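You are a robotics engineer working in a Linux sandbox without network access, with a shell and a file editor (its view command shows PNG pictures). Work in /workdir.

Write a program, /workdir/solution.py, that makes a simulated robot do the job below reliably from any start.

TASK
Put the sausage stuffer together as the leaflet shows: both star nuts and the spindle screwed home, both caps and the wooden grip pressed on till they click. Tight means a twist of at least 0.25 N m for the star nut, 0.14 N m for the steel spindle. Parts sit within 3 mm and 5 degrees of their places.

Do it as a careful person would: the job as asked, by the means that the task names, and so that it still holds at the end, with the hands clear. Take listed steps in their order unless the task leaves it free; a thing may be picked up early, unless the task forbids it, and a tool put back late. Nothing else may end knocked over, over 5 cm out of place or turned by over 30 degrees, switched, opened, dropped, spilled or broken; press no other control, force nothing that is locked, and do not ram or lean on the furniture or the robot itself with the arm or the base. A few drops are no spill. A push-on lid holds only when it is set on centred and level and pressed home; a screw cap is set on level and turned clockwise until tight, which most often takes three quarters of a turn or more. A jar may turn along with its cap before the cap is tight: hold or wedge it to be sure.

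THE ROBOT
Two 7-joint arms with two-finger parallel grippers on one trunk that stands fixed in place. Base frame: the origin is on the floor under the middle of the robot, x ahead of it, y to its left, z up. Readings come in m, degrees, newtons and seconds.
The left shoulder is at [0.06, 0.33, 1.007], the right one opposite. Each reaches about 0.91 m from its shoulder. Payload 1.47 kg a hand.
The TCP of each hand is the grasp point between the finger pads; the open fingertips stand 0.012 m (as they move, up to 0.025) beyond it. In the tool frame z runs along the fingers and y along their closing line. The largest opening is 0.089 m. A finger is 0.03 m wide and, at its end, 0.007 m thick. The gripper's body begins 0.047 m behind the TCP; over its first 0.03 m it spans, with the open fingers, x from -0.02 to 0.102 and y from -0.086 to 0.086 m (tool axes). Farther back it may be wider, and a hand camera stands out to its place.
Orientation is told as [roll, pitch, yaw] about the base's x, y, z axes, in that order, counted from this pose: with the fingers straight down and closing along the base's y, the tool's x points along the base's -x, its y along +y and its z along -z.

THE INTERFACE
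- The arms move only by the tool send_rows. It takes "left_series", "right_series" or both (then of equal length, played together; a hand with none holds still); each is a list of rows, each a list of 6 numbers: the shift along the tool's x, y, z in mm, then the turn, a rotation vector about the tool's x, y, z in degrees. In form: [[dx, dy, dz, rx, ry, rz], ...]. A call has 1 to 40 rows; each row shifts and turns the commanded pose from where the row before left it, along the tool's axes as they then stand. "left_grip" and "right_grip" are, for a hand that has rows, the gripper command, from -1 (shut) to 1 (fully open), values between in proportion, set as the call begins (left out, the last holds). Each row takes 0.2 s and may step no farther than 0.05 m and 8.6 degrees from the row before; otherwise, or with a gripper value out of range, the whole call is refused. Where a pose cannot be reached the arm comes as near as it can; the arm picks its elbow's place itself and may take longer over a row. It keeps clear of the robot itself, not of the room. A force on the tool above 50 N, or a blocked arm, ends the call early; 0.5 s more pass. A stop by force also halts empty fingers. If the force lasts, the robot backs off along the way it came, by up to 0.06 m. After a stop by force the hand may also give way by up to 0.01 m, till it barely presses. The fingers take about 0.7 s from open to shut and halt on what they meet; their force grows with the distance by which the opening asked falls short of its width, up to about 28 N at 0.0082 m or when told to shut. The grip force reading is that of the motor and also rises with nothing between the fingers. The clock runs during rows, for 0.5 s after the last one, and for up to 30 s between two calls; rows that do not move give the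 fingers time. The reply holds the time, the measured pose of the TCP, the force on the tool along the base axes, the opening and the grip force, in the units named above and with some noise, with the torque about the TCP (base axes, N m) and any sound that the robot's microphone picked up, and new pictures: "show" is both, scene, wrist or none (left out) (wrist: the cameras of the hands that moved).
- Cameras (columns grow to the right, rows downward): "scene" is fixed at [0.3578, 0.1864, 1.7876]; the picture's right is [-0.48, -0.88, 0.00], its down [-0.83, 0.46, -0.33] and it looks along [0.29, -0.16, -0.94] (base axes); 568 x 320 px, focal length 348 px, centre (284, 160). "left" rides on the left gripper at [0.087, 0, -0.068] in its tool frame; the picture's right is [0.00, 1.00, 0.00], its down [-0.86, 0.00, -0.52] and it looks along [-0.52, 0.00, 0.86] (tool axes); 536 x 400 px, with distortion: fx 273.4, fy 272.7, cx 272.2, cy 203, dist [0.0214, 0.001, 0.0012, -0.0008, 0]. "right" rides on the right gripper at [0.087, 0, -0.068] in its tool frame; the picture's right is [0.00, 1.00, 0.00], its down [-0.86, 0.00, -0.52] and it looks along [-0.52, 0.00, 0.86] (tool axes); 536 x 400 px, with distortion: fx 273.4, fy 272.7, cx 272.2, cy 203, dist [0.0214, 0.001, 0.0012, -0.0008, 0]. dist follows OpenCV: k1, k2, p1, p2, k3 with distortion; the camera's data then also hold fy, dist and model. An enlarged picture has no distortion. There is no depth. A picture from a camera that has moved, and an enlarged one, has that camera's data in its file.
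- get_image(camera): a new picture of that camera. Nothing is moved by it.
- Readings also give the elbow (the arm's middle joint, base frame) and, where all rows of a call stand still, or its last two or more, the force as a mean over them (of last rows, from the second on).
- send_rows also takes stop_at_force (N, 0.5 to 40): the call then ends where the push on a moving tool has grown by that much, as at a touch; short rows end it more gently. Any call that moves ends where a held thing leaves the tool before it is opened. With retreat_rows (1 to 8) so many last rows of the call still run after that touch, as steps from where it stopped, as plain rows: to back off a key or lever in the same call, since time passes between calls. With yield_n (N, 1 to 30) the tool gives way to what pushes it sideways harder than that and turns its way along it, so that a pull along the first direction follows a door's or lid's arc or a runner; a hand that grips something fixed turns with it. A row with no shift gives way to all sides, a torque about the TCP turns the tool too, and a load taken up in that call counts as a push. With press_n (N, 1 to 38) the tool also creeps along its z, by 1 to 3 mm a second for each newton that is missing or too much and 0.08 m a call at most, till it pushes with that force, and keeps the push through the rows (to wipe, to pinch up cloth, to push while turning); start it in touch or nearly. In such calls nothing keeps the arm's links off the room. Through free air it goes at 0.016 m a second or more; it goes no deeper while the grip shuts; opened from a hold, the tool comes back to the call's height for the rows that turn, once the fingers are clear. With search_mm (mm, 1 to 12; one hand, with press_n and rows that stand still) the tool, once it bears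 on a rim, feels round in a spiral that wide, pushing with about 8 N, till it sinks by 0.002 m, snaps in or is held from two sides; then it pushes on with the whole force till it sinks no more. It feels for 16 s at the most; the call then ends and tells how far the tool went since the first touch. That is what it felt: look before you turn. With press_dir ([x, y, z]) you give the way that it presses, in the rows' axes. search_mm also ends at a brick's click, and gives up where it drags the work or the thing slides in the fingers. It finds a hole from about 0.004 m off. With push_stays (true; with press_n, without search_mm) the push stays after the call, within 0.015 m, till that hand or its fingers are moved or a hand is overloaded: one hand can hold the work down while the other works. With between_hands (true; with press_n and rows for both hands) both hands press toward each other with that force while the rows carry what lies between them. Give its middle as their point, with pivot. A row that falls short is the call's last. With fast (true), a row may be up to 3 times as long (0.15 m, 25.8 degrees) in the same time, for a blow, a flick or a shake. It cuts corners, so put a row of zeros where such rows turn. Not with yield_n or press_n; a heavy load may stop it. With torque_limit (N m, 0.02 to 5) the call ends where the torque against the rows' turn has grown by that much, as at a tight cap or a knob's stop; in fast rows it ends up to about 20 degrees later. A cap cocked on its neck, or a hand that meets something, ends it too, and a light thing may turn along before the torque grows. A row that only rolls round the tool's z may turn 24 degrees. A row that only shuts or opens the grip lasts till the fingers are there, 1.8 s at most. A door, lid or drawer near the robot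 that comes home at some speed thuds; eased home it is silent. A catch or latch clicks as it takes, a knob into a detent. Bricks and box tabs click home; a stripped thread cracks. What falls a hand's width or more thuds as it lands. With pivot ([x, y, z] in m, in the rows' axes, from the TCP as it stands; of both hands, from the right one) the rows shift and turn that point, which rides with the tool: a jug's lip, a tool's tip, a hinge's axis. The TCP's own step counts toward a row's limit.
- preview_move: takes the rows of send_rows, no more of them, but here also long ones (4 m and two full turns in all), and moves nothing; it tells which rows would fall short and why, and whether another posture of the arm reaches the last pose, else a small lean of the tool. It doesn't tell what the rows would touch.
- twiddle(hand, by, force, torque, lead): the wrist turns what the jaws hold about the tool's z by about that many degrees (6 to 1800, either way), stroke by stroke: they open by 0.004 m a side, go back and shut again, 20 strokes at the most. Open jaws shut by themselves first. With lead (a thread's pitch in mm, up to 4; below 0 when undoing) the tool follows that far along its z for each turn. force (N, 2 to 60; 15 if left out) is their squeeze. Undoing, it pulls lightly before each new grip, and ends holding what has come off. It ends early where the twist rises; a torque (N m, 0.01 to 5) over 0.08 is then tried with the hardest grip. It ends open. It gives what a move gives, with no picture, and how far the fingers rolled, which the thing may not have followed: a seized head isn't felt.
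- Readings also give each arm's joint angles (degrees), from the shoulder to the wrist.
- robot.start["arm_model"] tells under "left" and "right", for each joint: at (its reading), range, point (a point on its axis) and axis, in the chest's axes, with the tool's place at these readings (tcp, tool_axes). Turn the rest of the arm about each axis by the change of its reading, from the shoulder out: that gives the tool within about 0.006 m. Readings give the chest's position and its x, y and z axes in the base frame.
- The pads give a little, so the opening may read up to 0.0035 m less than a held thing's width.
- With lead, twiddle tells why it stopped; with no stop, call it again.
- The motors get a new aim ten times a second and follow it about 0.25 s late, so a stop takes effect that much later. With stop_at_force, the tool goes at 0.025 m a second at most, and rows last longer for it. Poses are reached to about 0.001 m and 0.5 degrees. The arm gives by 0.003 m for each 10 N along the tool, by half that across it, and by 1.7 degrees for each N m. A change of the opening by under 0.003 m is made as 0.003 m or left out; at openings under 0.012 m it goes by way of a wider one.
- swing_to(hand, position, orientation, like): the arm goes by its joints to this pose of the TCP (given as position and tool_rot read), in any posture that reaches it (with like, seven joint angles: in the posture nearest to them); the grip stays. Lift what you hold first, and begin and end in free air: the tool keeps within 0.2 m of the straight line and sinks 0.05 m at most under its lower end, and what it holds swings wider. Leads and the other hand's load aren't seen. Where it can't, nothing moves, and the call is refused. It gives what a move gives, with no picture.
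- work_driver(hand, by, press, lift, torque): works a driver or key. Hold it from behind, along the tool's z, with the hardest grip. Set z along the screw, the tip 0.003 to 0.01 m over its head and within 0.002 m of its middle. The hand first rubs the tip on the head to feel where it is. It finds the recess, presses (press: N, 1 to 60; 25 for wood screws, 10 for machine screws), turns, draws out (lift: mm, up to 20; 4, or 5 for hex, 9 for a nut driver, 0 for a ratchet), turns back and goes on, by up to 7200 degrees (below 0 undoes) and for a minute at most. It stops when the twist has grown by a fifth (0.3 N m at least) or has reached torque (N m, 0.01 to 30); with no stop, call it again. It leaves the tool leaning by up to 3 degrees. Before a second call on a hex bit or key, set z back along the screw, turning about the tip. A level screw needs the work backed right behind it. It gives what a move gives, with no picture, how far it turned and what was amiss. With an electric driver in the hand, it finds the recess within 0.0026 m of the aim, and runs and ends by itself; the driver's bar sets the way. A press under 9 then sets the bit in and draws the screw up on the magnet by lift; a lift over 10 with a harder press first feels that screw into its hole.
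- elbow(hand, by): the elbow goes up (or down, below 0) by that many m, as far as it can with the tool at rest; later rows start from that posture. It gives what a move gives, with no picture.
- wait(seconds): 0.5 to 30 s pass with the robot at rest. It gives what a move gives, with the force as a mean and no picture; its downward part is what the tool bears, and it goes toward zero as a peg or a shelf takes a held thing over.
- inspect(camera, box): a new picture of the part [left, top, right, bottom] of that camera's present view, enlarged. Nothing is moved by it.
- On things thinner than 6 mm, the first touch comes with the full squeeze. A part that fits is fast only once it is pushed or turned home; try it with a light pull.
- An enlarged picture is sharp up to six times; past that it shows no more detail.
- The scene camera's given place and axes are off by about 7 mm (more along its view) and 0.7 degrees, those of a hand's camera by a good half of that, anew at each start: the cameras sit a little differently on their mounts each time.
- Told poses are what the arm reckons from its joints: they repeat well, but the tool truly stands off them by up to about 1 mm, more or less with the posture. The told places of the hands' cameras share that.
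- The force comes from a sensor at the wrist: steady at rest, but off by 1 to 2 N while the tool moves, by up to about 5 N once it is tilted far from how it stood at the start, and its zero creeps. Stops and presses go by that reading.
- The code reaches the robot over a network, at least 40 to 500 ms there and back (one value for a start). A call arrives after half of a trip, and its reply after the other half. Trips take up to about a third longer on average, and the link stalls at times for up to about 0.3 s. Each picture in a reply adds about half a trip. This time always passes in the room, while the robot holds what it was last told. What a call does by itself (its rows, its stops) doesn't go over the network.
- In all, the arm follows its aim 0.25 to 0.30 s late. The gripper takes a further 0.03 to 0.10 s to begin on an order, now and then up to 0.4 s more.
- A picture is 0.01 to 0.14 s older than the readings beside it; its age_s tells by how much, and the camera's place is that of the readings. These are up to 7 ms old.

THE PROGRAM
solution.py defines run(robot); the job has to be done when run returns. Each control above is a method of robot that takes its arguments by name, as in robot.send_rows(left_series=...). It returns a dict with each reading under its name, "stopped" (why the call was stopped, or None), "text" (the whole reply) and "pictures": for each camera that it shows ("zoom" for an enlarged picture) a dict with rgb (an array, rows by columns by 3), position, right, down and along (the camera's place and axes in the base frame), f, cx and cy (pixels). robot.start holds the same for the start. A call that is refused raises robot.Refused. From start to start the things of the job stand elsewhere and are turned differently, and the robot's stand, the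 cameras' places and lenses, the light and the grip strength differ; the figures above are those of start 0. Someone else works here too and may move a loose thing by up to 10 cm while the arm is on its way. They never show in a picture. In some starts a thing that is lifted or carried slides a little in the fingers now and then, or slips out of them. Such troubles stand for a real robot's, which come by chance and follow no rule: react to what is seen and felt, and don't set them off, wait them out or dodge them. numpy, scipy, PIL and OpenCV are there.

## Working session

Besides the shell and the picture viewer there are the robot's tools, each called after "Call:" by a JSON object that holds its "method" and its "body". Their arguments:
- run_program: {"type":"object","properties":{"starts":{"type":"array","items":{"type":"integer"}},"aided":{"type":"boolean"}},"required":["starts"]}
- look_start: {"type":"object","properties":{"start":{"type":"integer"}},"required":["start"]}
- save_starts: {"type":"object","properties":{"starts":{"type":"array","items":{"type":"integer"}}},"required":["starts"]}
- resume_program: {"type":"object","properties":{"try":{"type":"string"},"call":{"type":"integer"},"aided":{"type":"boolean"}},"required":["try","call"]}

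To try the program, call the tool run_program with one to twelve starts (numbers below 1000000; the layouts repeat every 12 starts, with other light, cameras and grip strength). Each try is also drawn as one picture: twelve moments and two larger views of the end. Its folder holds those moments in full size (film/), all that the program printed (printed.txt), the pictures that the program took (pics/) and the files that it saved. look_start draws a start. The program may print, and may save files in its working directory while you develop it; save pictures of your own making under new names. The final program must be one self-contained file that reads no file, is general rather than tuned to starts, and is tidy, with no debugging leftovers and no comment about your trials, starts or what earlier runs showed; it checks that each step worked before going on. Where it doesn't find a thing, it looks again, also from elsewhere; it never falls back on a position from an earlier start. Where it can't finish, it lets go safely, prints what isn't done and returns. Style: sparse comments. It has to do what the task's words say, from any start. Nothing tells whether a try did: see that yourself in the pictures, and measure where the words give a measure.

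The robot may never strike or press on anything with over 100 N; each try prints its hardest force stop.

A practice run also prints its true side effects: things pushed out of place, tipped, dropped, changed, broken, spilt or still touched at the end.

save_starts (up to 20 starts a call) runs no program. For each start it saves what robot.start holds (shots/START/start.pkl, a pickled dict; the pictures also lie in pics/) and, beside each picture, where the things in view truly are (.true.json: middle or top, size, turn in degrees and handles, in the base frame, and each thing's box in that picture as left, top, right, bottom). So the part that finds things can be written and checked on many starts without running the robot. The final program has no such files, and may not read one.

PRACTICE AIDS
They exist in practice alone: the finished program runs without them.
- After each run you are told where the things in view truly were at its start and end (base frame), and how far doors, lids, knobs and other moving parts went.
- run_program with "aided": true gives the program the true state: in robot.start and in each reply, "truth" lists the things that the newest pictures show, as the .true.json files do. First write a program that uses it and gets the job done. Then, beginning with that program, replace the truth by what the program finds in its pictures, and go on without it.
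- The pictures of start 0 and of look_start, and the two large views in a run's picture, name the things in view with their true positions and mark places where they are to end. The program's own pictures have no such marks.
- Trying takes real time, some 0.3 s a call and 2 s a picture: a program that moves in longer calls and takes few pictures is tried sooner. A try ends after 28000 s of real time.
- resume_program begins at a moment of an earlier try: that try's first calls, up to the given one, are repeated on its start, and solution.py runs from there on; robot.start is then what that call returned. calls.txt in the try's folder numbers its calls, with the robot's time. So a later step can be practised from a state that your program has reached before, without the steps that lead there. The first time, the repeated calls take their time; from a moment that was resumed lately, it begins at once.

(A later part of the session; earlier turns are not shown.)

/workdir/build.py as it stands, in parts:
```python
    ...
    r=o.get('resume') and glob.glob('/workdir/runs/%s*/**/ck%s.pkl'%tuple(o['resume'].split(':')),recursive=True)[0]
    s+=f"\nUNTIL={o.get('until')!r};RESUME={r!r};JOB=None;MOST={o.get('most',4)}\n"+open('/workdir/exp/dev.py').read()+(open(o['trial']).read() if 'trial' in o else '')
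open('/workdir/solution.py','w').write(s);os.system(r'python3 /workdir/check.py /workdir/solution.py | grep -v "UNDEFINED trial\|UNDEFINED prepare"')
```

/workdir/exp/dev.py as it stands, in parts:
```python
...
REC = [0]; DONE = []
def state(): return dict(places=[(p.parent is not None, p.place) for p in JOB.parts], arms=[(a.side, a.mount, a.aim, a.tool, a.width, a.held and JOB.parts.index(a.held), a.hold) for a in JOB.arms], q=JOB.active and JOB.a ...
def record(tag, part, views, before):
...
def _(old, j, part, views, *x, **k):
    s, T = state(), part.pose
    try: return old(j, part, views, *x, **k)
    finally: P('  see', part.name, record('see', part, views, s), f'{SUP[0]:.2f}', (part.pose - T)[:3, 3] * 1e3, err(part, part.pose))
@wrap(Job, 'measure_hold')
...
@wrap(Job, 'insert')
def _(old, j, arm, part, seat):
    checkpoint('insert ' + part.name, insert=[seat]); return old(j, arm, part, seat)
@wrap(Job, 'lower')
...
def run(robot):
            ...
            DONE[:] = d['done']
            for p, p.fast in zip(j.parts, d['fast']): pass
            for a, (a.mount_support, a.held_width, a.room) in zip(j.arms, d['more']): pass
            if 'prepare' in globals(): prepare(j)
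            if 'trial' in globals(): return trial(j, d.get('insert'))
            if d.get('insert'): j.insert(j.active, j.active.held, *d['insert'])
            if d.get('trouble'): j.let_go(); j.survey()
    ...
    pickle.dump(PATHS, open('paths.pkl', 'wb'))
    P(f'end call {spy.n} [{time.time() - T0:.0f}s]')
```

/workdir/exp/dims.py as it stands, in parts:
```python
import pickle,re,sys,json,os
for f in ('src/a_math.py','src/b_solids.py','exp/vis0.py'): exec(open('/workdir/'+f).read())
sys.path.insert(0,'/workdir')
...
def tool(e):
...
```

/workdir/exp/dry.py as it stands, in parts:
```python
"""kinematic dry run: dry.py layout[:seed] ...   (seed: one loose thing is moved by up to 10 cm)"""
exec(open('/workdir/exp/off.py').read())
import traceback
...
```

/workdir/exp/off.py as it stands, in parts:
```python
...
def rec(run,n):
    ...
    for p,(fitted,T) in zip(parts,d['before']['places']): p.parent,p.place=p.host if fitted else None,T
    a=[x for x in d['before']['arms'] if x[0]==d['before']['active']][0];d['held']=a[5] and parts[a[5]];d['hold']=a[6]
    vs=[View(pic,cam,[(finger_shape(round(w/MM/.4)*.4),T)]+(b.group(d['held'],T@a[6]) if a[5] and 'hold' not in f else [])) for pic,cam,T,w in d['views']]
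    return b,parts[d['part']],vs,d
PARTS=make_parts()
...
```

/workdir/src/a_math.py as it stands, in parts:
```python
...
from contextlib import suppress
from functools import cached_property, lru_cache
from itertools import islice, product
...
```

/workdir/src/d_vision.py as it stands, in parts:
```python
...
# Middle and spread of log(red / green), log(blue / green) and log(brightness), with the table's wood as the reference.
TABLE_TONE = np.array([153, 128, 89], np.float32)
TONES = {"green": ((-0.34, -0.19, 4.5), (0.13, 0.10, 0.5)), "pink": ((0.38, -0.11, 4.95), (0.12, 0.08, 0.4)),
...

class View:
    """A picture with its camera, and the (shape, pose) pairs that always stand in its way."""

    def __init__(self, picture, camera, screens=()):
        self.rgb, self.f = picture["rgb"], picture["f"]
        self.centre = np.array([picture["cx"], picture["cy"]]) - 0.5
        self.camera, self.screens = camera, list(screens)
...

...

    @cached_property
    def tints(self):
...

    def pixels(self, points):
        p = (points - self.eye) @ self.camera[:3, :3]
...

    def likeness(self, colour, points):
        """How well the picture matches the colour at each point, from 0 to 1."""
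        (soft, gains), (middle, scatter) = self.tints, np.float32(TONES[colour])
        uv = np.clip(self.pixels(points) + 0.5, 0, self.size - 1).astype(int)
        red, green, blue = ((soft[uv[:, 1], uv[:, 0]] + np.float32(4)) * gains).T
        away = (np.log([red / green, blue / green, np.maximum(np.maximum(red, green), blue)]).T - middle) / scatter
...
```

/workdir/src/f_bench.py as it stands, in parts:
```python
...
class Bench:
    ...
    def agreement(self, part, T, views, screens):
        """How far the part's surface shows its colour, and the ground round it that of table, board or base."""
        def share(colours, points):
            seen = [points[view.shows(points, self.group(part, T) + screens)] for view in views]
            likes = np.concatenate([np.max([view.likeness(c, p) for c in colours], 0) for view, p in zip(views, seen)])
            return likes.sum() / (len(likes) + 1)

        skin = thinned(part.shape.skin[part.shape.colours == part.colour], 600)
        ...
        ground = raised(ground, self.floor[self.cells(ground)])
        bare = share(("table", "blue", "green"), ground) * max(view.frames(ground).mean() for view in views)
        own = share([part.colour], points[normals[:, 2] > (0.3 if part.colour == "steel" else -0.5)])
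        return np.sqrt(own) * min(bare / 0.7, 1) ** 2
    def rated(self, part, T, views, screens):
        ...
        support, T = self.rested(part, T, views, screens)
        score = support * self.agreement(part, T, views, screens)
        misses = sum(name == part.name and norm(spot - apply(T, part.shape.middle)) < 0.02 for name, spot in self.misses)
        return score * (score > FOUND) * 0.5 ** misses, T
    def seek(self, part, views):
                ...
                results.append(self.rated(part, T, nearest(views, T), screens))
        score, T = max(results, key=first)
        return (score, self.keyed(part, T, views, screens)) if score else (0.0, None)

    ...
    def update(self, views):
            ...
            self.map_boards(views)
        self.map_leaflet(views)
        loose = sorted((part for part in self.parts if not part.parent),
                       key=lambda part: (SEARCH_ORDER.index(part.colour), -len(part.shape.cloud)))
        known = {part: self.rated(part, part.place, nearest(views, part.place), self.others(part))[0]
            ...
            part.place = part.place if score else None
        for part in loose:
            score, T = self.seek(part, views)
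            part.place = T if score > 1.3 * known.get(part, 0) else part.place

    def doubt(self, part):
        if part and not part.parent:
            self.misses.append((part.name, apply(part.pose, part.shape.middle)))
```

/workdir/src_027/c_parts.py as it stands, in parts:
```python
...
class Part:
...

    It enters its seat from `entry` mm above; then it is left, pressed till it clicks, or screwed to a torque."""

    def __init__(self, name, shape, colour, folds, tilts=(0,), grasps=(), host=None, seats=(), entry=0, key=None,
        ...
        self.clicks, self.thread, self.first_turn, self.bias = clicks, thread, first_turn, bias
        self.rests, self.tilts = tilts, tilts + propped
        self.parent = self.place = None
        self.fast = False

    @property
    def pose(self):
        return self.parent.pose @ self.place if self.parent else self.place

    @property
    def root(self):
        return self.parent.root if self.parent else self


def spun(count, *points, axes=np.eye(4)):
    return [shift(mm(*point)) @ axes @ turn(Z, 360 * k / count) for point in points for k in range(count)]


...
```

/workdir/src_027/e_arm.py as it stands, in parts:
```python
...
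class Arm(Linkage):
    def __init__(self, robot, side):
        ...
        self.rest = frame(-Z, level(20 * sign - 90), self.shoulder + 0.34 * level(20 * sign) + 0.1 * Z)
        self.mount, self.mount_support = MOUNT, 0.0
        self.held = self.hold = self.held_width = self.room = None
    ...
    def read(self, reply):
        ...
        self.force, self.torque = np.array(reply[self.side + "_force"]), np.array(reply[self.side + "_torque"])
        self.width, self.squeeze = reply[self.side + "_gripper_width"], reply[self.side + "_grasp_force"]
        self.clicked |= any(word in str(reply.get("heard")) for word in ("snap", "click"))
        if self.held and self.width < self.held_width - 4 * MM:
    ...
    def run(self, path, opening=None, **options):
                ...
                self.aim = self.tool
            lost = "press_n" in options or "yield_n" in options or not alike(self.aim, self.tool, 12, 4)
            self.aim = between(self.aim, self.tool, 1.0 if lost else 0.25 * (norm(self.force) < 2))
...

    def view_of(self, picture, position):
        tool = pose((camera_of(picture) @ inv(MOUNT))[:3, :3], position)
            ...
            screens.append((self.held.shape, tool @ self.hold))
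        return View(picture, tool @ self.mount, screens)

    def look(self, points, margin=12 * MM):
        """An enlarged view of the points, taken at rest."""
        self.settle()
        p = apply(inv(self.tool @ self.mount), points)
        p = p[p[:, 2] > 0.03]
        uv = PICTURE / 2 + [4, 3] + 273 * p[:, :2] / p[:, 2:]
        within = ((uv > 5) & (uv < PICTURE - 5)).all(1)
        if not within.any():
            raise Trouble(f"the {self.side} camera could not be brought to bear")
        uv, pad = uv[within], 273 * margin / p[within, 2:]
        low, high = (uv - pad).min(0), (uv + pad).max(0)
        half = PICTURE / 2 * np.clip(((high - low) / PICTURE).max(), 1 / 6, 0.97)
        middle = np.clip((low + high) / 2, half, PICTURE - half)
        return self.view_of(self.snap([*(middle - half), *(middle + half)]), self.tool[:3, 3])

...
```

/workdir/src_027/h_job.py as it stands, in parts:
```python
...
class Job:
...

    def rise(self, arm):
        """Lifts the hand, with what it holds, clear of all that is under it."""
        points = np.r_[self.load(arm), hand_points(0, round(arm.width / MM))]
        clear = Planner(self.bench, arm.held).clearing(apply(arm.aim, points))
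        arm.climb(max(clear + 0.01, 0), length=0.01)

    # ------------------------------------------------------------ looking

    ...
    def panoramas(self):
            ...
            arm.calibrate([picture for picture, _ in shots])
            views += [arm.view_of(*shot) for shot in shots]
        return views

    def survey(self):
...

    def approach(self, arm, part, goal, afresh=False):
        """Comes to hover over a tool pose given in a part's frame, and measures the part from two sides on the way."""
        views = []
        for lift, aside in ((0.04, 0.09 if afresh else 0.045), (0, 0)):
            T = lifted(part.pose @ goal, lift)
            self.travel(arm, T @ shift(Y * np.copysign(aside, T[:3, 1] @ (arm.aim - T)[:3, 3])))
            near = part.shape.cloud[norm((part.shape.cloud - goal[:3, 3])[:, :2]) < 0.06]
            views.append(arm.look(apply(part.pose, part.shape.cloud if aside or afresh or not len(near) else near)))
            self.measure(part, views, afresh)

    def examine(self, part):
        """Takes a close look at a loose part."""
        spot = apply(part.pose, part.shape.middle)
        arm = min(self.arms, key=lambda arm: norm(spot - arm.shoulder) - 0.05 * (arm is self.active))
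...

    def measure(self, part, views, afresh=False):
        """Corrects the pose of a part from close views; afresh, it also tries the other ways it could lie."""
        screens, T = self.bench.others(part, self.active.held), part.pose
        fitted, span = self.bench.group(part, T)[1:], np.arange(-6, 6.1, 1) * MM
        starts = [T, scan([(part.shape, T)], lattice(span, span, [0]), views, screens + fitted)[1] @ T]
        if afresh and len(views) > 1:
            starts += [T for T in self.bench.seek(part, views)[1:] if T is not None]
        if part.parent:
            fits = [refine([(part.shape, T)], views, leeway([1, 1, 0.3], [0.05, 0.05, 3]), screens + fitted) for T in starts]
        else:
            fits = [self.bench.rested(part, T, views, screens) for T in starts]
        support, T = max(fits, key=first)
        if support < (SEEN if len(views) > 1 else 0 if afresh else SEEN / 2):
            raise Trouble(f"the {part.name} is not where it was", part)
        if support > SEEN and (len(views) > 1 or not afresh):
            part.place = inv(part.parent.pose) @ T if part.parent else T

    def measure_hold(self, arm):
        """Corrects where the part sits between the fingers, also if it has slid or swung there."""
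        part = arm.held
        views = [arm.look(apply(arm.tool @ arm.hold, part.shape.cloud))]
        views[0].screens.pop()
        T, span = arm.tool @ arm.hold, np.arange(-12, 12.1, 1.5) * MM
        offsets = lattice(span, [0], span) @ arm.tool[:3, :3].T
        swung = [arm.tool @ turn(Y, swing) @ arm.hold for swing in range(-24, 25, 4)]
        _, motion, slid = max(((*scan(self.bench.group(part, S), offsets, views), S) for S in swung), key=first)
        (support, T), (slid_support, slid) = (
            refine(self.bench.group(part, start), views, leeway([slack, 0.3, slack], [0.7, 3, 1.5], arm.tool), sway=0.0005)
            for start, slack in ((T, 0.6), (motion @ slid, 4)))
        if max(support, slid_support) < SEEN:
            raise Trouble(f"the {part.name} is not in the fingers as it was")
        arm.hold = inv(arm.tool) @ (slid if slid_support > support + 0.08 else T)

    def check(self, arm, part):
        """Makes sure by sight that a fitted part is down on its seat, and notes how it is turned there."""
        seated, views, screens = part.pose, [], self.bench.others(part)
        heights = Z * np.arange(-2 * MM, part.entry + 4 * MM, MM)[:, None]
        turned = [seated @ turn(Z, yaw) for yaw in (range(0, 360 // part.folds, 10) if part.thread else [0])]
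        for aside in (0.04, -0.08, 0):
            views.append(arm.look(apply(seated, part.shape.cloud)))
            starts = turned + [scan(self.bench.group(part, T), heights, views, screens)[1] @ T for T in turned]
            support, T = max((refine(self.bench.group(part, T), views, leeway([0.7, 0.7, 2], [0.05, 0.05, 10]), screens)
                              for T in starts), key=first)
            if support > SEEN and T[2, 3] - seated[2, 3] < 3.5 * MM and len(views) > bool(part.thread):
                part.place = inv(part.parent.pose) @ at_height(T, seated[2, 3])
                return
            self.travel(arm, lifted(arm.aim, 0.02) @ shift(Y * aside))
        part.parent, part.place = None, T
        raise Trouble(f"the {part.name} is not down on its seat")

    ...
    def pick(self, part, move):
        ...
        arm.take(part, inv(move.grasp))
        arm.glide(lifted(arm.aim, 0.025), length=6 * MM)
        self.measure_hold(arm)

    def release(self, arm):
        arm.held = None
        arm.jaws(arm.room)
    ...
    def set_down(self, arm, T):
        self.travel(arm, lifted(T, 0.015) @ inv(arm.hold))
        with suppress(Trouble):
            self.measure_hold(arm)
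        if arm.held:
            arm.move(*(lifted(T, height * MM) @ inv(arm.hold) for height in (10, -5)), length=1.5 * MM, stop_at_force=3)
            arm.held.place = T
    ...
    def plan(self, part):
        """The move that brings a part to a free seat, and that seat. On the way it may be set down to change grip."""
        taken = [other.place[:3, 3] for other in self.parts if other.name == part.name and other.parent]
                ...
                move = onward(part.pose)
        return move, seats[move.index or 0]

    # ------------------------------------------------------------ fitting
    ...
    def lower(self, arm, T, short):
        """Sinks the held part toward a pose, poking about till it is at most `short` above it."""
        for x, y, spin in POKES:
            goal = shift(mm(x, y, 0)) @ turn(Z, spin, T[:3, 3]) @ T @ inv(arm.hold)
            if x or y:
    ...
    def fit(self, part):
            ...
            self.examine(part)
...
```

View /workdir/v/a.png

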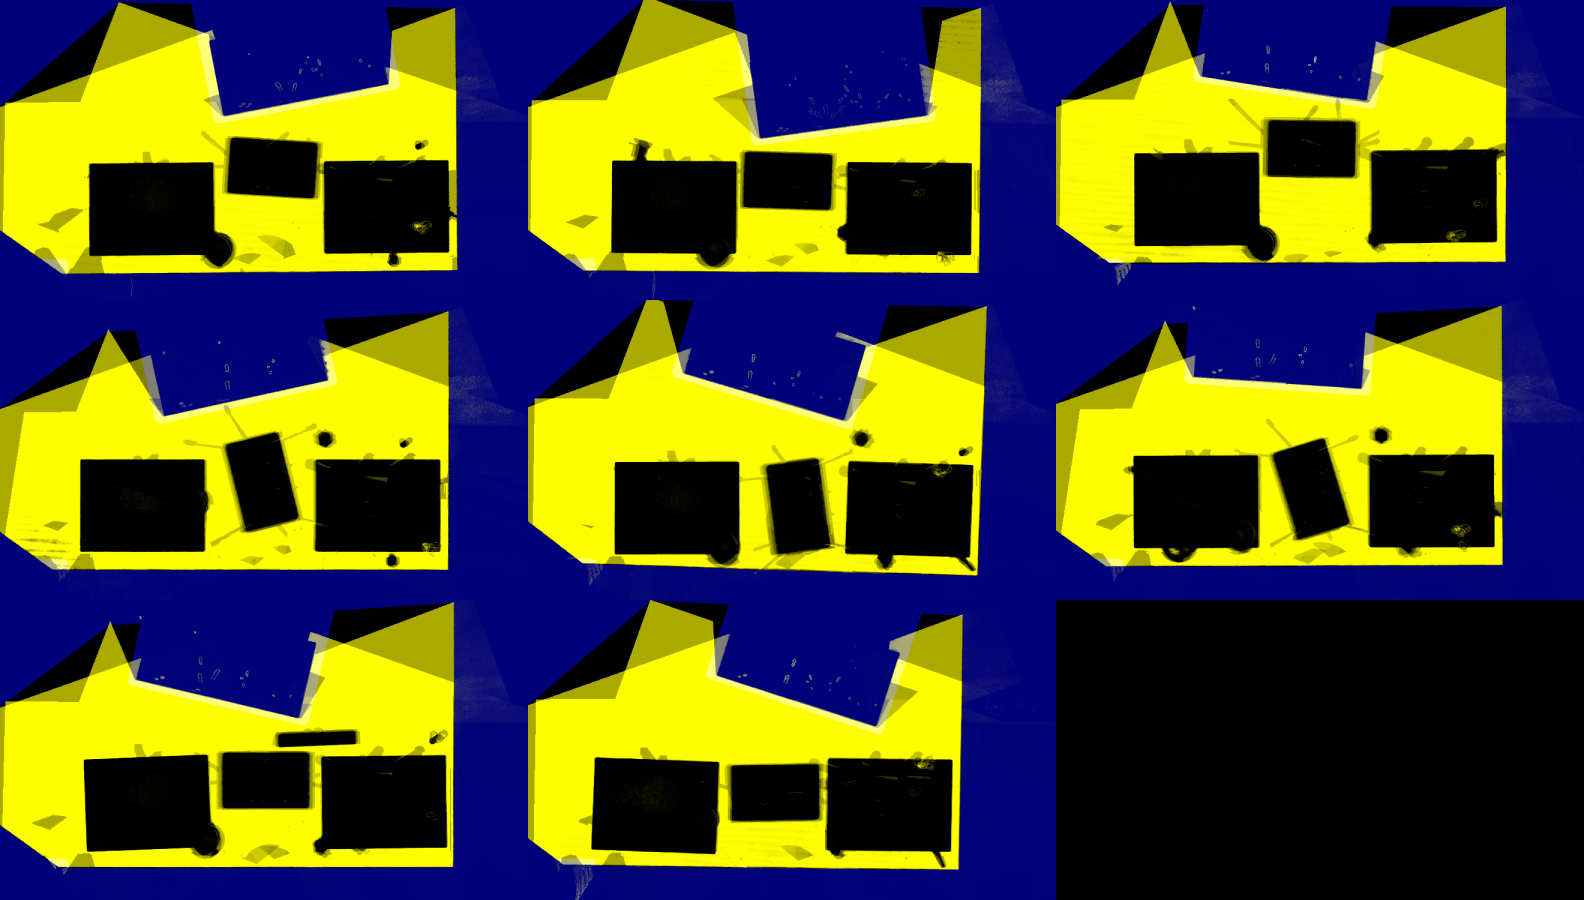

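```bash
cd /workdir; cat > /tmp/e.py <<'E'
import sys;sys.path.insert(0,'/workdir')
from ed import *
B='src/f_bench.py';J='src/h_job.py';A='src/e_arm.py'
sub(B,'''        def share(colours, points):
            seen = [points[view.shows(points, self.group(part, T) + screens)] for view in views]
            likes = np.concatenate([np.max([view.likeness(c, p) for c in colours], 0) for view, p in zip(views, seen)])
            return likes.sum() / (len(likes) + 1)
''','''        def share(colours, points, unseen):
            seen = [points[view.shows(points, self.group(part, T) + screens)] for view in views]
            likes = np.concatenate([np.max([view.likeness(c, p) for c in colours], 0) for view, p in zip(views, seen)])
            return (likes.sum() + 10 * unseen) / (len(likes) + 10)
''','"green"), ground) *','"green"), ground, 0.7) *','else -0.5)])','else -0.5)], 0)',
'''        score = support * self.agreement(part, T, views, screens)
''','''        score = support * self.agreement(part, T, views, screens) * ~self.barred[self.cells(apply(T, part.shape.centroid))]
''',
'''        score, T = max(results, key=first)
        return (score,''','''        if part.seat is not None and part.host.root.place is not None:
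            support, T = self.seated(part, views)
            score = support * self.agreement(part, T, views, screens)
            results.append((score * (score > FOUND), T))
        score, T = max(results, key=first)
        return (score,''',
'''        self.map_leaflet(views)
''','''        self.map_leaflet(views)
        self.map_table(views)
''','''        for part in loose:
            score, T = self.seek(part, views)
            part.place = T if score > 1.3 * known.get(part, 0) else part.place
''','''        for part in loose:
            if known.get(part, 0) < 0.35:
                score, T = self.seek(part, views)
                part.place = T if score > 1.3 * known.get(part, 0) else part.place
''','''        if part and not part.parent:
''','''        if part and not part.parent and part.place is not None:
''')
sub('src/c_parts.py','self.parent = self.place = None','self.parent = self.place = self.seat = None',
'''        self.rests, self.tilts = tilts, tilts + propped
''','''        self.rests, self.tilts = tilts, tilts + propped
        self.proud = thread.length if thread else 3 * MM * clicks
''',
'''    It enters its seat from `entry` mm above; then it is left, pressed till it clicks, or screwed to a torque."""''',
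'''    It enters its seat from `entry` mm above and may stand proud there till it is pressed or screwed home."""''',
'''        return self.parent.root if self.parent else self
''','''        return self.parent.root if self.parent else self

    def lodge(self, T, height):
        """Notes that the part sits on its seat, turned as at this pose and so much short of home."""
        self.parent, self.place = self.host, at_height(inv(self.host.pose) @ T, self.seat[2, 3] + height)
''')
sub(A,'not alike(self.aim, self.tool, 12, 4)','not alike(self.aim, self.tool, 10 + norm(self.force), 4)',
'''    def look(self, points, margin=12 * MM):
        """An enlarged view of the points, taken at rest."""
        self.settle()
        p = apply(inv(self.tool @ self.mount), points)
        p = p[p[:, 2] > 0.03]
        uv = PICTURE / 2 + [4, 3] + 273 * p[:, :2] / p[:, 2:]
        within = ((uv > 5) & (uv < PICTURE - 5)).all(1)
        if not within.any():
            raise Trouble(f"the {self.side} camera could not be brought to bear")
        uv, pad = uv[within], 273 * margin / p[within, 2:]
        low, high = (uv - pad).min(0), (uv + pad).max(0)
''','''    def sighted(self, T, points):
        """Pixels, and pixels per metre, of those points that the camera has in its picture at this tool pose."""
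        p = apply(inv(T @ self.mount), points)
        scale = 273 / np.maximum(p[:, 2:], MM)
        uv = PICTURE / 2 + [4, 3] + scale * p[:, :2]
        within = ((uv > 5) & (uv < PICTURE - 5)).all(1)
        return uv[within], scale[within]

    def backed(self, T, points):
        """The pose, drawn back along the fingers till the camera has a fair share of the points in its picture."""
        poses = [T @ shift(-Z * back) for back in np.arange(0, 0.15, 0.02)]
        return max(poses, key=lambda T: min(len(self.sighted(T, points)[0]), len(points) / 3))

    def look(self, points, margin=12 * MM):
        """An enlarged view of the points, taken at rest."""
        self.settle()
        uv, scale = self.sighted(self.tool, points)
        if not len(uv):
            raise Trouble(f"the {self.side} camera could not be brought to bear")
        low, high = (uv - margin * scale).min(0), (uv + margin * scale).max(0)
''','''        self.width, self.squeeze = reply[self.side + "_gripper_width"], reply[self.side + "_grasp_force"]
''','''        self.width = reply[self.side + "_gripper_width"]
''')
method(J,'''
    def rise(self, arm):
        """Lifts the hand, with what it holds, clear of all that is under it."""
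        points = np.r_[self.load(arm), hand_points(0, round(arm.width / MM))]
        clear = Planner(self.bench, arm.held).clearing(apply(arm.aim, points))
        arm.climb(max(clear + (0.03 if arm.held else 0.01), 0), length=0.01)
''')
method(J,'''
    def approach(self, arm, part, goal, afresh=False):
        """Comes to hover at a tool pose given in a part's frame, and measures the part from two sides on the way."""
        views, cloud = [], part.shape.cloud
        near = cloud[norm((cloud - goal[:3, 3])[:, :2]) < 0.06]
        for lift, aside, points in ((0.04, 0.09 if afresh else 0.045, cloud), (0, 0, cloud if afresh or not len(near) else near)):
            T, points = lifted(part.pose @ goal, lift), apply(part.pose, points)
            self.travel(arm, arm.backed(T @ shift(Y * np.copysign(aside, T[:3, 1] @ (arm.aim - T)[:3, 3])), points))
            views.append(arm.look(points))
            self.measure(part, views, afresh)
        if not afresh and norm((arm.aim - part.pose @ goal)[:2, 3]) > 0.015:
            self.travel(arm, part.pose @ goal)
''')
method(J,'''
    def measure(self, part, views, afresh=False):
        """Corrects the pose of a part from close views; afresh, it also tries the other ways it could lie."""
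        bench, T, span = self.bench, part.pose, np.arange(-6, 6.1, 1) * MM
        others = bench.others(part, self.active.held)
        screens = others + bench.group(part, T)[1:]
        starts = [T, scan([(part.shape, T)], lattice(span, span, [0]), views, screens)[1] @ T]
        if afresh and len(views) == 1:
            return
        if afresh:
            support, T = max([bench.seek(part, views), *(bench.rated(part, T, views, others) for T in starts)], key=first)
        else:
            firmness = leeway([1, 1, 0.05], [0.05, 0.05, 3]) if part.parent else leeway([3, 3, 0.05], [0.05, 0.05, 5])
            support, T = max((refine([(part.shape, T)], views, firmness, screens) for T in starts), key=first)
        if support > (0 if afresh else SEEN):
            each = [refine([(part.shape, T)], [view], leeway([0.5] * 3, [0.05] * 3), screens, (1.2, 0.7))[0]
                    for view in views if len(view.edges([(part.shape, T)], screens)[0]) > 25]
            if len(each) < 2 or each[1] > each[0] / 2:
                part.place = inv(part.parent.pose) @ T if part.parent else T
                return
        if len(views) > 1 or support < SEEN / 2:
            raise Trouble(f"the {part.name} is not where it was", part)
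''')
method(J,'''
    def measure_hold(self, arm):
        """Corrects where the part sits between the fingers, also if it has slid or swung there."""
        part, T, span = arm.held, arm.tool @ arm.hold, np.arange(-30, 30.1, 1.5) * MM
        views, screens = [arm.look(apply(T, part.shape.cloud), 0.02)], self.bench.others(part)
        views[0].screens.pop()
        offsets = lattice(span, [0], span) @ arm.tool[:3, :3].T
        offsets = offsets[(offsets[:, 2] < 0.013) & (norm(offsets[:, :2]) < 0.013)]
        swung = [arm.tool @ turn(Y, swing) @ arm.hold for swing in range(-24, 25, 4)]
        _, motion, slid = max(((*scan(self.bench.group(part, S), offsets, views, screens), S) for S in swung), key=first)
        (support, T), (slid_support, slid) = (
            refine(self.bench.group(part, start), views, leeway([slack, 0.3, slack], [0.7, 3, 1.5], arm.tool), screens, sway=0.0005)
            for start, slack in ((T, 0.6), (motion @ slid, 4)))
        if max(support, slid_support) < 1.3 * SEEN:
            raise Trouble(f"the {part.name} is not in the fingers as it was")
        arm.hold = inv(arm.tool) @ (slid if slid_support > support + 0.08 else T)
''')
method(J,'''
    def check(self, arm, part):
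        """Makes sure by sight that a fitted part is down on its seat, and notes how it is turned there."""
        home, views = part.pose, []
        for aside in (0.04, -0.08, 0):
            points = apply(home, part.shape.cloud)
            if len(arm.sighted(arm.tool, points)[0]) < len(points) / 4:
                self.travel(arm, arm.backed(arm.aim, points))
            views.append(arm.look(points))
            support, T = self.bench.seated(part, views)
            if support > 1.3 * SEEN and T[2, 3] - home[2, 3] < 3.5 * MM and len(views) > bool(part.thread):
                return part.lodge(T, 0)
            self.travel(arm, lifted(arm.aim, 0.02) @ shift(Y * aside))
        part.parent, part.place, part.fast = None, T, False
        raise Trouble(f"the {part.name} is not down on its seat")
''')
sub(J,'''        arm.glide(lifted(arm.aim, 0.025), length=6 * MM)
        self.measure_hold(arm)
''','''        arm.glide(lifted(arm.aim, 0.025), length=6 * MM)
        self.measure_hold(arm)
        if not alike(inv(arm.hold), move.grasp, 8, 15):
            raise Trouble(f"the {part.name} slid in the fingers")
''','''        self.travel(arm, lifted(T, 0.015) @ inv(arm.hold))
''','''        self.travel(arm, lifted(T, 0.03) @ inv(arm.hold))
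''','for height in (10, -5)), length=1.5 * MM','for height in (25, -8)), length=1.5 * MM',
'''        return move, seats[move.index or 0]
''','''        part.seat = seats[move.index or 0]
        return move
''','"""The move that brings a part to a free seat, and that seat. On the way it may be set down to change grip."""',
'"""Chooses a free seat for a part and the move there. The part may first be set down to change grip."""',
'''        for x, y, spin in POKES:
''','''        for count, (x, y, spin) in enumerate(POKES):
            if count in (2, 8):
                self.measure_hold(arm)
''','''            move, seat = self.plan(part)
            self.pick(part, move)
            self.offer(move, part, seat)
            self.insert(move.arm, part, seat)
''','''        if not part.parent and part.seat is not None:
            off = (part.pose - part.host.pose @ part.seat)[:3, 2:].T
            if norm(off[0]) < 0.07 and norm(off[1, :2]) < 3 * MM and off[1, 2] < part.proud + 3 * MM:
                part.lodge(part.pose, part.proud)
        if not part.parent:
            move = self.plan(part)
            self.pick(part, move)
            self.offer(move, part)
            self.insert(move.arm, part)
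''')
method(J,'''
    def offer(self, move, part):
        """Brings the held part just above the mouth of its seat, as the hand's camera sees both."""
        arm, host = move.arm, part.host
        self.approach(arm, host, lifted(part.seat, part.entry + 0.015) @ inv(arm.hold))
        self.measure_hold(arm)
        goal, hand = host.pose @ part.seat @ inv(arm.hold), hand_points(move.grasps.width, move.grasps.opening)
        if not alike(inv(arm.hold), move.grasp, 4, 7) and np.isinf(Planner(self.bench, part).cost(arm, goal, hand)):
            raise Trouble(f"the {part.name} has slid too far in the fingers")
        arm.glide(lifted(goal, part.entry + 5 * MM))
''')
method(J,'''
    def insert(self, arm, part):
        T, tare = part.host.pose @ part.seat, arm.force
        arm.clicked = False
        self.lower(arm, T, part.proud + 2.5 * MM)
        if part.first_turn:
            self.start_thread(arm, part, T)
        part.fast = part.clicks and self.press(arm, tare, 8 * MM)
        part.lodge(T @ turn(Z, -part.first_turn), 0 if part.fast else part.proud)
        self.release(arm)
''')
sub(J,'''        home, views = part.pose, []
''','''        home, views = part.host.pose @ part.seat, []
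''')
D='exp/dev.py'
sub(D,'''def _(old, j, arm, part, seat):
    checkpoint('insert ' + part.name, insert=[seat]); return old(j, arm, part, seat)''','''def _(old, j, arm, part):
    checkpoint('insert ' + part.name, insert=1); return old(j, arm, part)''',
"j.insert(j.active, j.active.held, *d['insert'])","j.insert(j.active, j.active.held)",
"fast=[p.fast for p in JOB.parts],","fast=[p.fast for p in JOB.parts], seat=[p.seat for p in JOB.parts],",
"            for p, p.fast in zip(j.parts, d['fast']): pass\n","            for p, p.fast, p.seat in zip(j.parts, d['fast'], d.get('seat', [None] * 20)): pass\n",
"P(f'end call {spy.n} [{time.time() - T0:.0f}s]')","import resource; P(f'end call {spy.n} [{time.time() - T0:.0f}s, cpu {time.process_time():.0f}s, {resource.getrusage(0).ru_maxrss // 1024} MB]')",
"""    s, T = state(), part.pose
    try: return old(j, part, views, *x, **k)
    finally: P('  see', part.name, record('see', part, views, s), f'{SUP[0]:.2f}',""","""    s, T = state(), part.pose; CHK[0] = 0
    try: return old(j, part, views, *x, **k)
    finally: len(views) > 1 and P('  see', part.name, record('see', part, views, s), f'{CHK[0]:.2f} {SUP[0]:.2f}',""")
E
python3 /tmp/e.py; python3 build.py; grep -n "def fit" -A32 src/h_job.py
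```

```text
1873 lines
412:    def fit(self, part):
413-        for needed in (part, part.host.root):
414-            if needed.place is None:
415-                raise Trouble(f"the {needed.name} was not found")
416-        if not part.parent:
417-            if part.host.grasps and not part.host.parent:
418-                self.make_steady(part.host)
419-            self.examine(part)
420-        if not part.parent and part.seat is not None:
421-            off = (part.pose - part.host.pose @ part.seat)[:3, 2:].T
422-            if norm(off[0]) < 0.07 and norm(off[1, :2]) < 3 * MM and off[1, 2] < part.proud + 3 * MM:
423-                part.lodge(part.pose, part.proud)
424-        if not part.parent:
425-            move = self.plan(part)
426-            self.pick(part, move)
427-            self.offer(move, part)
428-            self.insert(move.arm, part)
429-        if part.thread and not part.fast:
430-            self.screw(part)
431-        if part.clicks and not part.fast:
432-            self.push_home(part)
433-        self.check(self.active, part)
434-
435-    def assemble(self):
436-        """Fits the parts in order, looking over the bench anew after each mishap. Gives those that are left."""
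437-        left, mishaps = self.parts[1:], 0
438-        while left and mishaps < ATTEMPTS:
439-            try:
440-                if mishaps or not self.surveys:
441-                    self.let_go()
442-                    self.survey()
443-                self.fit(left[0])
444-                left, mishaps = left[1:], 0
```

```bash
cd /workdir; cat > /tmp/e.py <<'E'
import sys;sys.path.insert(0,'/workdir')
from ed import *
B='src/f_bench.py';J='src/h_job.py';A='src/e_arm.py'
sub(J,'part.parent, part.place, part.fast = None, T, False','part.parent, part.place, part.fast = None, T, part.fast and part.clicks',
'arm.glide(lifted(arm.aim, 0.025), length=6 * MM)','arm.glide(lifted(arm.aim, 0.025), length=5 * MM, stop_at_force=14)',
'''        if not part.parent and part.seat is not None:
            off = (part.pose - part.host.pose @ part.seat)[:3, 2:].T
            if norm(off[0]) < 0.07 and norm(off[1, :2]) < 3 * MM and off[1, 2] < part.proud + 3 * MM:
                part.lodge(part.pose, part.proud)
''','''            if part.fell_home:
                part.lodge(part.pose, part.proud)
''')
sub('src/c_parts.py','''    def lodge(''','''    @property
    def fell_home(self):
        """Whether a part that was lost on the way has come to sit on its seat."""
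        if self.seat is None:
            return False
        lean, offset = (self.pose - self.host.pose @ self.seat)[:3, 2:].T
        return norm(lean) < 0.07 and norm(offset[:2]) < 3 * MM and offset[2] < self.proud + 3 * MM

    def lodge(''')
sub('exp/off.py',"    a=[x for x in d['before']['arms']","    for p,p.seat in zip(parts,d['before'].get('seat',[None]*20)): pass\n    a=[x for x in d['before']['arms']")
E
python3 /tmp/e.py; export OMP_NUM_THREADS=1 OPENBLAS_NUM_THREADS=1; cat > /tmp/a.py <<'E'
exec(open('/workdir/exp/off.py').read());cv2.setNumThreads(1)
import collections
R=collections.defaultdict(list)
for f in sorted(glob.glob('runs/02[2-7]*/r*_see.pkl')):
    d=pickle.load(open(f,'rb'))
    if len(d['views'])<2 or norm(d['views'][0][1][:3,3]-d['views'][1][1][:3,3])<.08: continue
    try: b,p,vs,d=rec(0,f)
    except Exception as e: continue
    if d['held'] or p.parent: continue
    b.misses=[]
    s,T=b.rated(p,p.pose,vs,b.others(p));R[p.name].append(s)
    if s<.2: print(f[-24:],p.name,round(s,2),round(b.agreement(p,T,vs,b.others(p)),2))
for k,v in R.items(): print(k,len(v),np.sort(v)[:4],np.median(v).round(2))
E
python3 /tmp/a.py > o1.txt 2>&1 & python3 exp/dry.py 0 5 11 8 > o2.txt 2>&1; wait; cat o1.txt o2.txt
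```

```text
27_start132/r003_see.pkl canister 0.18 0.44
27_start132/r065_see.pkl crossbar 0.0 0.0
27_start132/r096_see.pkl spindle 0.18 0.71
27_start132/r122_see.pkl red cap 0.17 0.48
27_start132/r131_see.pkl wooden grip 0.0 0.09
27_start133/r035_see.pkl vent cap 0.0 0.0
27_start133/r037_see.pkl vent cap 0.0 0.0
27_start133/r045_see.pkl vent cap 0.0 0.0
27_start133/r047_see.pkl vent cap 0.0 0.0
27_start133/r063_see.pkl tube 0.0 0.02
27_start133/r072_see.pkl tube 0.0 0.04
27_start133/r081_see.pkl crossbar 0.0 0.17
27_start133/r112_see.pkl spindle 0.0 0.03
27_start133/r132_see.pkl red cap 0.0 0.0
27_start133/r137_see.pkl red cap 0.0 0.0
27_start134/r003_see.pkl canister 0.0 0.16
27_start134/r012_see.pkl nozzle 0.0 0.1
27_start134/r029_see.pkl vent cap 0.0 0.0
27_start134/r038_see.pkl piston 0.0 0.01
27_start134/r044_see.pkl piston 0.0 0.2
27_start134/r071_see.pkl crossbar 0.0 0.0
27_start134/r080_see.pkl star nut 0.0 0.14
27_start134/r107_see.pkl spindle 0.18 0.74
27_start134/r113_see.pkl spindle 0.0 0.34
27_start134/r124_see.pkl handwheel 0.0 0.08
27_start134/r133_see.pkl red cap 0.0 0.0
27_start134/r142_see.pkl wooden grip 0.0 0.21
27_start135/r047_see.pkl tube 0.19 0.3
27_start135/r065_see.pkl crossbar 0.0 0.0
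27_start138/r003_see.pkl canister 0.19 0.47
27_start138/r010_see.pkl canister 0.15 0.43
27_start138/r061_see.pkl tube 0.0 0.0
27_start138/r070_see.pkl tube 0.0 0.0
27_start138/r079_see.pkl tube 0.0 0.38
27_start138/r082_see.pkl tube 0.0 0.43
27_start143/r003_see.pkl canister 0.17 0.39
27_start143/r065_see.pkl crossbar 0.0 0.0
27_start143/r096_see.pkl spindle 0.0 0.25
27_start143/r110_see.pkl spindle 0.18 0.69
27_start143/r117_see.pkl spindle 0.19 0.7
canister 7 [0.   0.15 0.17 0.18] 0.18
nozzle 7 [0.   0.27 0.35 0.35] 0.35
piston 21 [0.   0.   0.23 0.36] 0.53
vent cap 10 [0. 0. 0. 0.] 0.21
tube 14 [0. 0. 0. 0.] 0.21
crossbar 6 [0. 0. 0. 0.] 0.0
star nut 14 [0.   0.26 0.28 0.35] 0.42
spindle 10 [0.   0.   0.   0.18] 0.18
handwheel 3 [0.   0.21 0.29] 0.21
red cap 5 [0.   0.   0.   0.17] 0.0
wooden grip 3 [0.   0.   0.33] 0.0
0 |cani l2.9 t15 in15 |nozz l2.7 t21 in15 |vent r0.2 t9 set0 r2.3 t15 in15 |pist r2.9 t30 in30 |tube r2.0 t30 in30 |tube l2.3 t30 in30 |cros l1.9 t20 in20 |star l1.2 t10 in10 l2.0 t20 x19 |star r1.5 t20 swing in20 r1.4 t20 x36 |spin r4.9 t22 in60 l5.9 t45 x19 |hand l0.7 t10 in10 |red  l5.9 t10 in80 |wood r2.0 t30 in30 || sim 1222s cpu 34s
5 |cani r1.8 t15 in15 |nozz r6.2 t39 set39 r0.8 t6 in0 |vent r0.0 t0 set0 r1.7 t0 in0 |pist r0.6 t0 in0 |tube r1.5 t0 in0 |tube r1.5 t0 in0 |cros r0.6 t0 in0 |star r0.7 t10 in10 r0.3 t0 x10 |star r4.7 t27 in30 r0.3 t0 x10 |spin r5.9 t37 in45 r2.7 t0 x10 |hand swing r1.0 t20 in20 |red  r0.6 t0 in0 |wood swing r1.5 t30 in30 || sim 1002s cpu 57s
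11 |cani l0.1 t0 in0 |nozz l3.4 t21 in15 |vent l0.8 t20 set20 l1.5 t0 swing in0 |pist l0.7 t0 in0 |tube l1.4 t0 in0 |tube l1.6 t0 in0 |cros l0.3 t0 in0 |star l0.0 t0 in0 l0.3 t0 !SHORT(screw) x11 |star l0.1 t0 in0 l0.5 t0 x10 |spin l5.9 t8 in90 l2.7 t0 x10 |hand swing l0.4 t10 in10 |red  l0.6 t0 in0 |wood l0.3 t0 in0 || sim 994s cpu 59s
8 |cani l0.0 t0 in0 |nozz l5.0 t16 in15 |vent l0.0 t0 set0 r2.4 t1 in0 |pist l0.7 t0 in0 |tube r2.0 t15 in15 |tube l2.0 t30 in30 |cros l1.7 t20 in20 |star l1.3 t12 in10 l0.4 t0 x10 |star l0.6 t10 in10 x19 |spin !!no hand reaches the spindle |hand l0.0 t0 in0 |red  l1.9 t10 in10 |wood r1.0 t15 swing in15 || sim 965s cpu 54s
```

```bash
cd /workdir; export OMP_NUM_THREADS=1 OPENBLAS_NUM_THREADS=1; cat > /tmp/a.py <<'E'
exec(open('/workdir/exp/off.py').read());cv2.setNumThreads(1)
for f in sorted(glob.glob('runs/027_start13[34]/r*_s*.pkl')):
    d=pickle.load(open(f,'rb'))
    if len(d['views'])<2 or norm(d['views'][0][1][:3,3]-d['views'][1][1][:3,3])<.08: continue
    b,p,vs,d=rec(0,f)
    if d['held'] or p.parent: continue
    v=vs[-1];pts=raised(b.places,b.floor.ravel())[::7];ok=v.shows(pts,b.others())&~b.barred.ravel()[::7];o=''
    for m in (pts[:,2]>.724,pts[:,2]<.724):
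        uv=v.pixels(pts[ok&m]).astype(int)
        o+=f' {np.median(v.rgb[uv[:,1],uv[:,0]],0) if len(uv)>50 else "-"}'
    print(f[-18:-8],p.name,d['before']['active'],o,v.tints[1])
E
python3 /tmp/a.py
```

```text
33/r001_su base left  [114. 131. 151.] [184. 147. 100.] [0.8  0.83 0.84]
rt133/r003 canister left  [103. 126. 147.] [163. 130.  90.] [0.91 0.95 0.96]
rt133/r012 nozzle left  [ 91. 110. 128.] [158. 126.  86.] [0.94 0.98 0.98]
rt133/r018 nozzle left  - [148.  118.5  82. ] [1.01 1.05 1.03]
rt133/r027 piston left  [107. 129. 150.] [159. 130.  92.] [0.93 0.95 0.93]
rt133/r033 piston left  - [147. 117.  82.] [1.02 1.06 1.03]
rt133/r035 vent cap right  [77.5 85.  92. ] - [0.82 0.94 1.89]
rt133/r037 vent cap right  [79. 86. 91.] - [1.26 1.45 2.02]
33/r041_su base left  [118. 145. 168.] [181. 146. 100.] [0.82 0.85 0.86]
rt133/r043 piston left  - [160. 128.  90.] [0.93 0.97 0.95]
rt133/r045 vent cap right  [77. 85. 92.] - [0.79 0.91 1.85]
rt133/r047 vent cap right  [83. 90. 96.] - [1.21 1.41 1.98]
rt133/r054 piston left  - [147.  116.5  82. ] [1.02 1.07 1.05]
rt133/r063 tube right  [ 99. 113. 125.] - 1.0
rt133/r072 tube right  [102. 117. 131.] - 1.0
rt133/r081 crossbar right  [114. 129. 144.] - [0.9  0.98 1.59]
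rt133/r090 star nut right  [105.5 119.  133. ] [159. 120.  83.] [0.93 1.02 1.02]
rt133/r101 star nut left  [ 89. 110. 131.] [144. 115.  80.] [1.03 1.08 1.05]
rt133/r112 spindle right  [ 99. 111. 123.] - 1.0
rt133/r123 handwheel left  [106. 128. 149.] [168. 138. 101.] [0.87 0.89 0.86]
rt133/r132 red cap right  [ 99. 110. 122.] - [0.93 2.37 2.22]
33/r135_su base left  [103. 126. 145.] [158. 127.  86.] [0.93 0.96 0.98]
rt133/r137 red cap right  [106. 119. 134.] - [0.92 2.33 2.17]
rt133/r146 wooden grip right  [ 93. 105. 118.] [154. 116.  77.] [0.96 1.08 1.13]
34/r001_su base left  [ 91. 120. 160.] [149. 133. 107.] [1.06 1.01 0.9 ]
rt134/r003 canister left  [ 96. 131. 176.] [154. 139. 113.] [1.01 0.97 0.86]
rt134/r012 nozzle left  [ 85.  116.  156.5] [145. 129. 107.] 1.0
rt134/r021 piston left  [ 97. 134. 177.] [135.5 122.  106. ] [1.21 1.19 1.03]
rt134/r027 piston left  - [150. 133. 109.] [1.14 1.1  0.97]
rt134/r029 vent cap right  [ 90. 119. 151.] - [0.81 0.83 1.68]
rt134/r038 piston left  - [145. 130. 106.] [1.01 1.01 1.13]
34/r042_su base left  [101. 141. 188.] [159. 143. 115.] [1.01 0.96 0.86]
rt134/r044 piston left  - [152. 135. 111.] [1.09 1.07 1.01]
rt134/r053 tube right  [ 96. 127. 163.] - 1.0
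rt134/r062 tube right  [101. 133. 170.] - 1.0
rt134/r071 crossbar right  [ 94. 127. 164.] - [0.9  0.93 1.62]
rt134/r080 star nut left  [ 75.5 103.5 141. ] [130. 116.  98.] 1.0
rt134/r091 star nut right  [ 87. 115. 149.] - 1.0
34/r094_su base left  [114. 159. 212.] [184. 165. 133.] [0.87 0.84 0.75]
rt134/r096 star nut right  [ 84. 112. 146.] - [1.03 0.99 0.88]
rt134/r107 spindle right  [ 84. 111. 140.] [134. 114.  87.] [1.09 1.08 0.99]
rt134/r113 spindle right  - [157. 135. 105.] [0.96 0.94 0.85]
rt134/r124 handwheel left  [ 95. 128. 171.] [152. 139. 120.] 1.0
rt134/r133 red cap right  [ 88. 116. 149.] - [1.15 2.61 2.22]
rt134/r142 wooden grip right  [ 93. 122. 157.] [139.5 127.  104. ] [1.01 1.02 0.97]
```

```bash
cd /workdir; cat > /tmp/e.py <<'E'
import sys;sys.path.insert(0,'/workdir')
from ed import *
V='src/d_vision.py';J='src/h_job.py';A='src/e_arm.py'
s=open(V).read();i=s.index('    @cached_property');k=s.index('    def pixels');open(V,'w').write(s[:i]+s[k:])
sub('src/a_math.py','cached_property, ','')
sub(V,'''class View:''','''def balance(rgb):
    """The gains that give the table's wood, the warmest large surface in the picture, its usual colour."""
    samples = cv2.blur(rgb, (3, 3))[::3, ::3].reshape(-1, 3) + 4.0
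    warmth = np.log(samples[:, 0] / samples[:, 2]) * (samples[:, 0] > 70)
    return TABLE_TONE / np.median(samples[warmth > np.percentile(warmth, 92) - 0.15], 0)


class View:''','''    def __init__(self, picture, camera, screens=()):
        self.rgb, self.f = picture["rgb"], picture["f"]
''','''    def __init__(self, picture, camera, screens=(), gains=None):
        self.rgb, self.f = picture["rgb"], picture["f"]
        self.soft, self.gains = cv2.GaussianBlur(self.rgb, (0, 0), 0.8), balance(self.rgb) if gains is None else gains
''','(soft, gains), (middle, scatter) = self.tints, np.float32(TONES[colour])','middle, scatter = np.float32(TONES[colour])',
'((soft[uv[:, 1], uv[:, 0]] + np.float32(4)) * gains).T','np.float32((self.soft[uv[:, 1], uv[:, 0]] + 4.0) * self.gains).T',
'np.array([153, 128, 89], np.float32)','np.array([153, 128, 89])')
sub(A,'def view_of(self, picture, position):','def view_of(self, picture, position, gains=None):','tool @ self.mount, screens)','tool @ self.mount, screens, gains)',
'*(middle + half)]), self.tool[:3, 3])','*(middle + half)]), self.tool[:3, 3], self.gains)','self.mount, self.mount_support = MOUNT, 0.0','self.mount, self.mount_support, self.gains = MOUNT, 0.0, 1.0')
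sub(J,'''            views += [arm.view_of(*shot) for shot in shots]
''','''            views += [arm.view_of(*shot) for shot in shots]
            arm.gains = np.median([view.gains for view in views[-len(shots):]], 0)
''')
sub('exp/dev.py',"more=[(a.mount_support, a.held_width, a.room) for a in JOB.arms]","more=[(a.mount_support, a.held_width, a.room) for a in JOB.arms], gains=[a.gains for a in JOB.arms]",
"            if 'prepare' in","            for a, a.gains in zip(j.arms, d.get('gains', [1., 1.])): pass\n            if 'prepare' in")
sub('exp/off.py',"    return b,parts[d['part']],vs,d","""    if 'survey' not in f:
        key=os.path.dirname(f)
        if 'gains' in d['before']: GAINS[key]=d['before']['gains']
        if key not in GAINS:
            sv=sorted(glob.glob(key+'/r*_survey.pkl')) or sorted(glob.glob(f'/workdir/runs/*_start{s}/r*_survey.pkl'))
            GAINS[key]=[np.median(g,0) for g in np.array_split([balance(v[0]['rgb']) for v in pickle.load(open(sv[0],'rb'))['views']],len(d['before']['arms']))]
        for v in vs: v.gains=GAINS[key][[x[0] for x in d['before']['arms']].index(a[0])]
    return b,parts[d['part']],vs,d
GAINS={}""")
E
python3 /tmp/e.py; export OMP_NUM_THREADS=1 OPENBLAS_NUM_THREADS=1; cat > exp/ex.py <<'E'
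exec(open('/workdir/exp/off.py').read());cv2.setNumThreads(1)
import collections
R=collections.defaultdict(list)
for f in sorted(glob.glob(f'runs/{sys.argv[1]}*/r*_see.pkl')):
    d=pickle.load(open(f,'rb'))
    if len(d['views'])<2 or norm(d['views'][0][1][:3,3]-d['views'][1][1][:3,3])<.08: continue
    b,p,vs,d=rec(0,f)
    if d['held'] or p.parent: continue
    b.misses=[]
    s,T=b.rated(p,p.pose,vs,b.others(p));R[p.name].append(s)
    if s<.22: print(f[-24:],p.name,round(s,2),round(b.agreement(p,T,vs,b.others(p)),2))
for k,v in R.items(): print(k,len(v),np.sort(v)[:4],np.median(v).round(2))
E
python3 exp/ex.py 027 > o1.txt 2>&1 & cat > /tmp/b.py <<'E'
exec(open('/workdir/exp/off.py').read());cv2.setNumThreads(1)
def old(rgb):
    s=cv2.GaussianBlur(rgb,(0,0),.8)[::3,::3].reshape(-1,3)+4.;r,g,b=s.T;w=s[(r>1.45*b)&(g>1.15*b)&(r>80)];return TABLE_TONE/np.median(w,0)
for f in sorted(glob.glob('runs/02[6-7]*/r001_survey.pkl')):
    d=pickle.load(open(f,'rb'));print(f[-20:-16],*[(balance(v[0]['rgb'])/old(v[0]['rgb'])) for v in d['views']])
for s in range(12):
    p=pickle.load(open(f'shots/{s}/start.pkl','rb'))['pictures']['scene'];print(balance(p['rgb'])/old(p['rgb']),end=' ')
E
python3 /tmp/b.py; wait; cat o1.txt
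```

```text
t121 [0.99 0.98 0.99] [0.99 0.99 0.99] [1. 1. 1.] [1. 1. 1.] [1. 1. 1.] [1. 1. 1.]
t126 [1.   1.01 1.01] [1.01 1.01 1.01] [1.   1.   1.01] [0.99 1.   1.  ] [1.   0.99 1.  ] [0.99 0.99 0.99]
t129 [0.99 0.99 0.99] [1.   0.99 0.99] [1.   0.99 0.99] [1. 1. 1.] [1.   1.01 1.  ] [1. 1. 1.]
t130 [1. 1. 1.] [1. 1. 1.] [1. 1. 1.] [1.   1.   1.01] [1.   1.   1.01] [1. 1. 1.]
t131 [1. 1. 1.] [0.99 1.   0.99] [1. 1. 1.] [0.99 0.99 1.  ] [1.   0.99 1.  ] [0.99 1.   0.99]
t132 [1. 1. 1.] [1.   1.01 1.  ] [1.   1.   1.01] [1.   1.   0.99] [1. 1. 1.] [1.   0.99 1.  ]
t133 [0.99 0.97 0.97] [0.97 0.97 0.97] [0.99 1.   1.  ] [1. 1. 1.] [1. 1. 1.] [1.   1.01 1.  ]
t134 [0.98 0.98 0.96] [0.97 0.97 0.96] [0.98 0.98 0.98] [0.93 0.9  0.87] [0.94 0.91 0.87] [0.93 0.9  0.87]
t135 [0.99 0.99 1.  ] [1. 1. 1.] [1. 1. 1.] [1. 1. 1.] [1. 1. 1.] [1.   0.99 0.99]
t138 [1. 1. 1.] [0.99 0.99 1.  ] [1. 1. 1.] [0.99 1.   1.  ] [1. 1. 1.] [1. 1. 1.]
t143 [1.   1.01 1.  ] [1. 1. 1.] [1. 1. 1.] [1. 1. 1.] [1. 1. 1.] [1.01 1.   1.  ]
[1. 1. 1.] [1.   1.   0.99] [1. 1. 1.] [1. 1. 1.] [1. 1. 1.] [0.98 0.98 0.99] [1. 1. 1.] [1. 1. 1.] [0.99 0.99 1.  ] [1. 1. 1.] [0.97 0.96 0.95] [1. 1. 1.] 27_start132/r003_see.pkl canister 0.0 0.28
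27_start132/r096_see.pkl spindle 0.18 0.7
27_start132/r122_see.pkl red cap 0.2 0.54
27_start133/r037_see.pkl vent cap 0.18 0.27
27_start133/r047_see.pkl vent cap 0.18 0.27
27_start133/r112_see.pkl spindle 0.17 0.63
27_start134/r107_see.pkl spindle 0.18 0.74
27_start134/r113_see.pkl spindle 0.0 0.34
27_start138/r003_see.pkl canister 0.19 0.46
27_start138/r010_see.pkl canister 0.0 0.26
27_start138/r079_see.pkl tube 0.0 0.55
27_start138/r082_see.pkl tube 0.14 0.56
27_start143/r003_see.pkl canister 0.2 0.46
27_start143/r096_see.pkl spindle 0.0 0.25
27_start143/r110_see.pkl spindle 0.18 0.69
27_start143/r117_see.pkl spindle 0.2 0.72
27_start143/r124_see.pkl spindle 0.2 0.72
canister 7 [0.   0.   0.19 0.2 ] 0.2
nozzle 7 [0.23 0.31 0.31 0.35] 0.35
piston 21 [0.38 0.41 0.41 0.43] 0.49
vent cap 10 [0.18 0.18 0.25 0.26] 0.31
tube 14 [0.   0.14 0.29 0.44] 0.49
crossbar 6 [0.48 0.54 0.55 0.55] 0.55
star nut 14 [0.34 0.34 0.36 0.37] 0.43
spindle 10 [0.   0.   0.17 0.18] 0.18
handwheel 3 [0.27 0.37 0.41] 0.37
red cap 5 [0.2  0.32 0.36 0.43] 0.36
wooden grip 3 [0.28 0.31 0.31] 0.31
```

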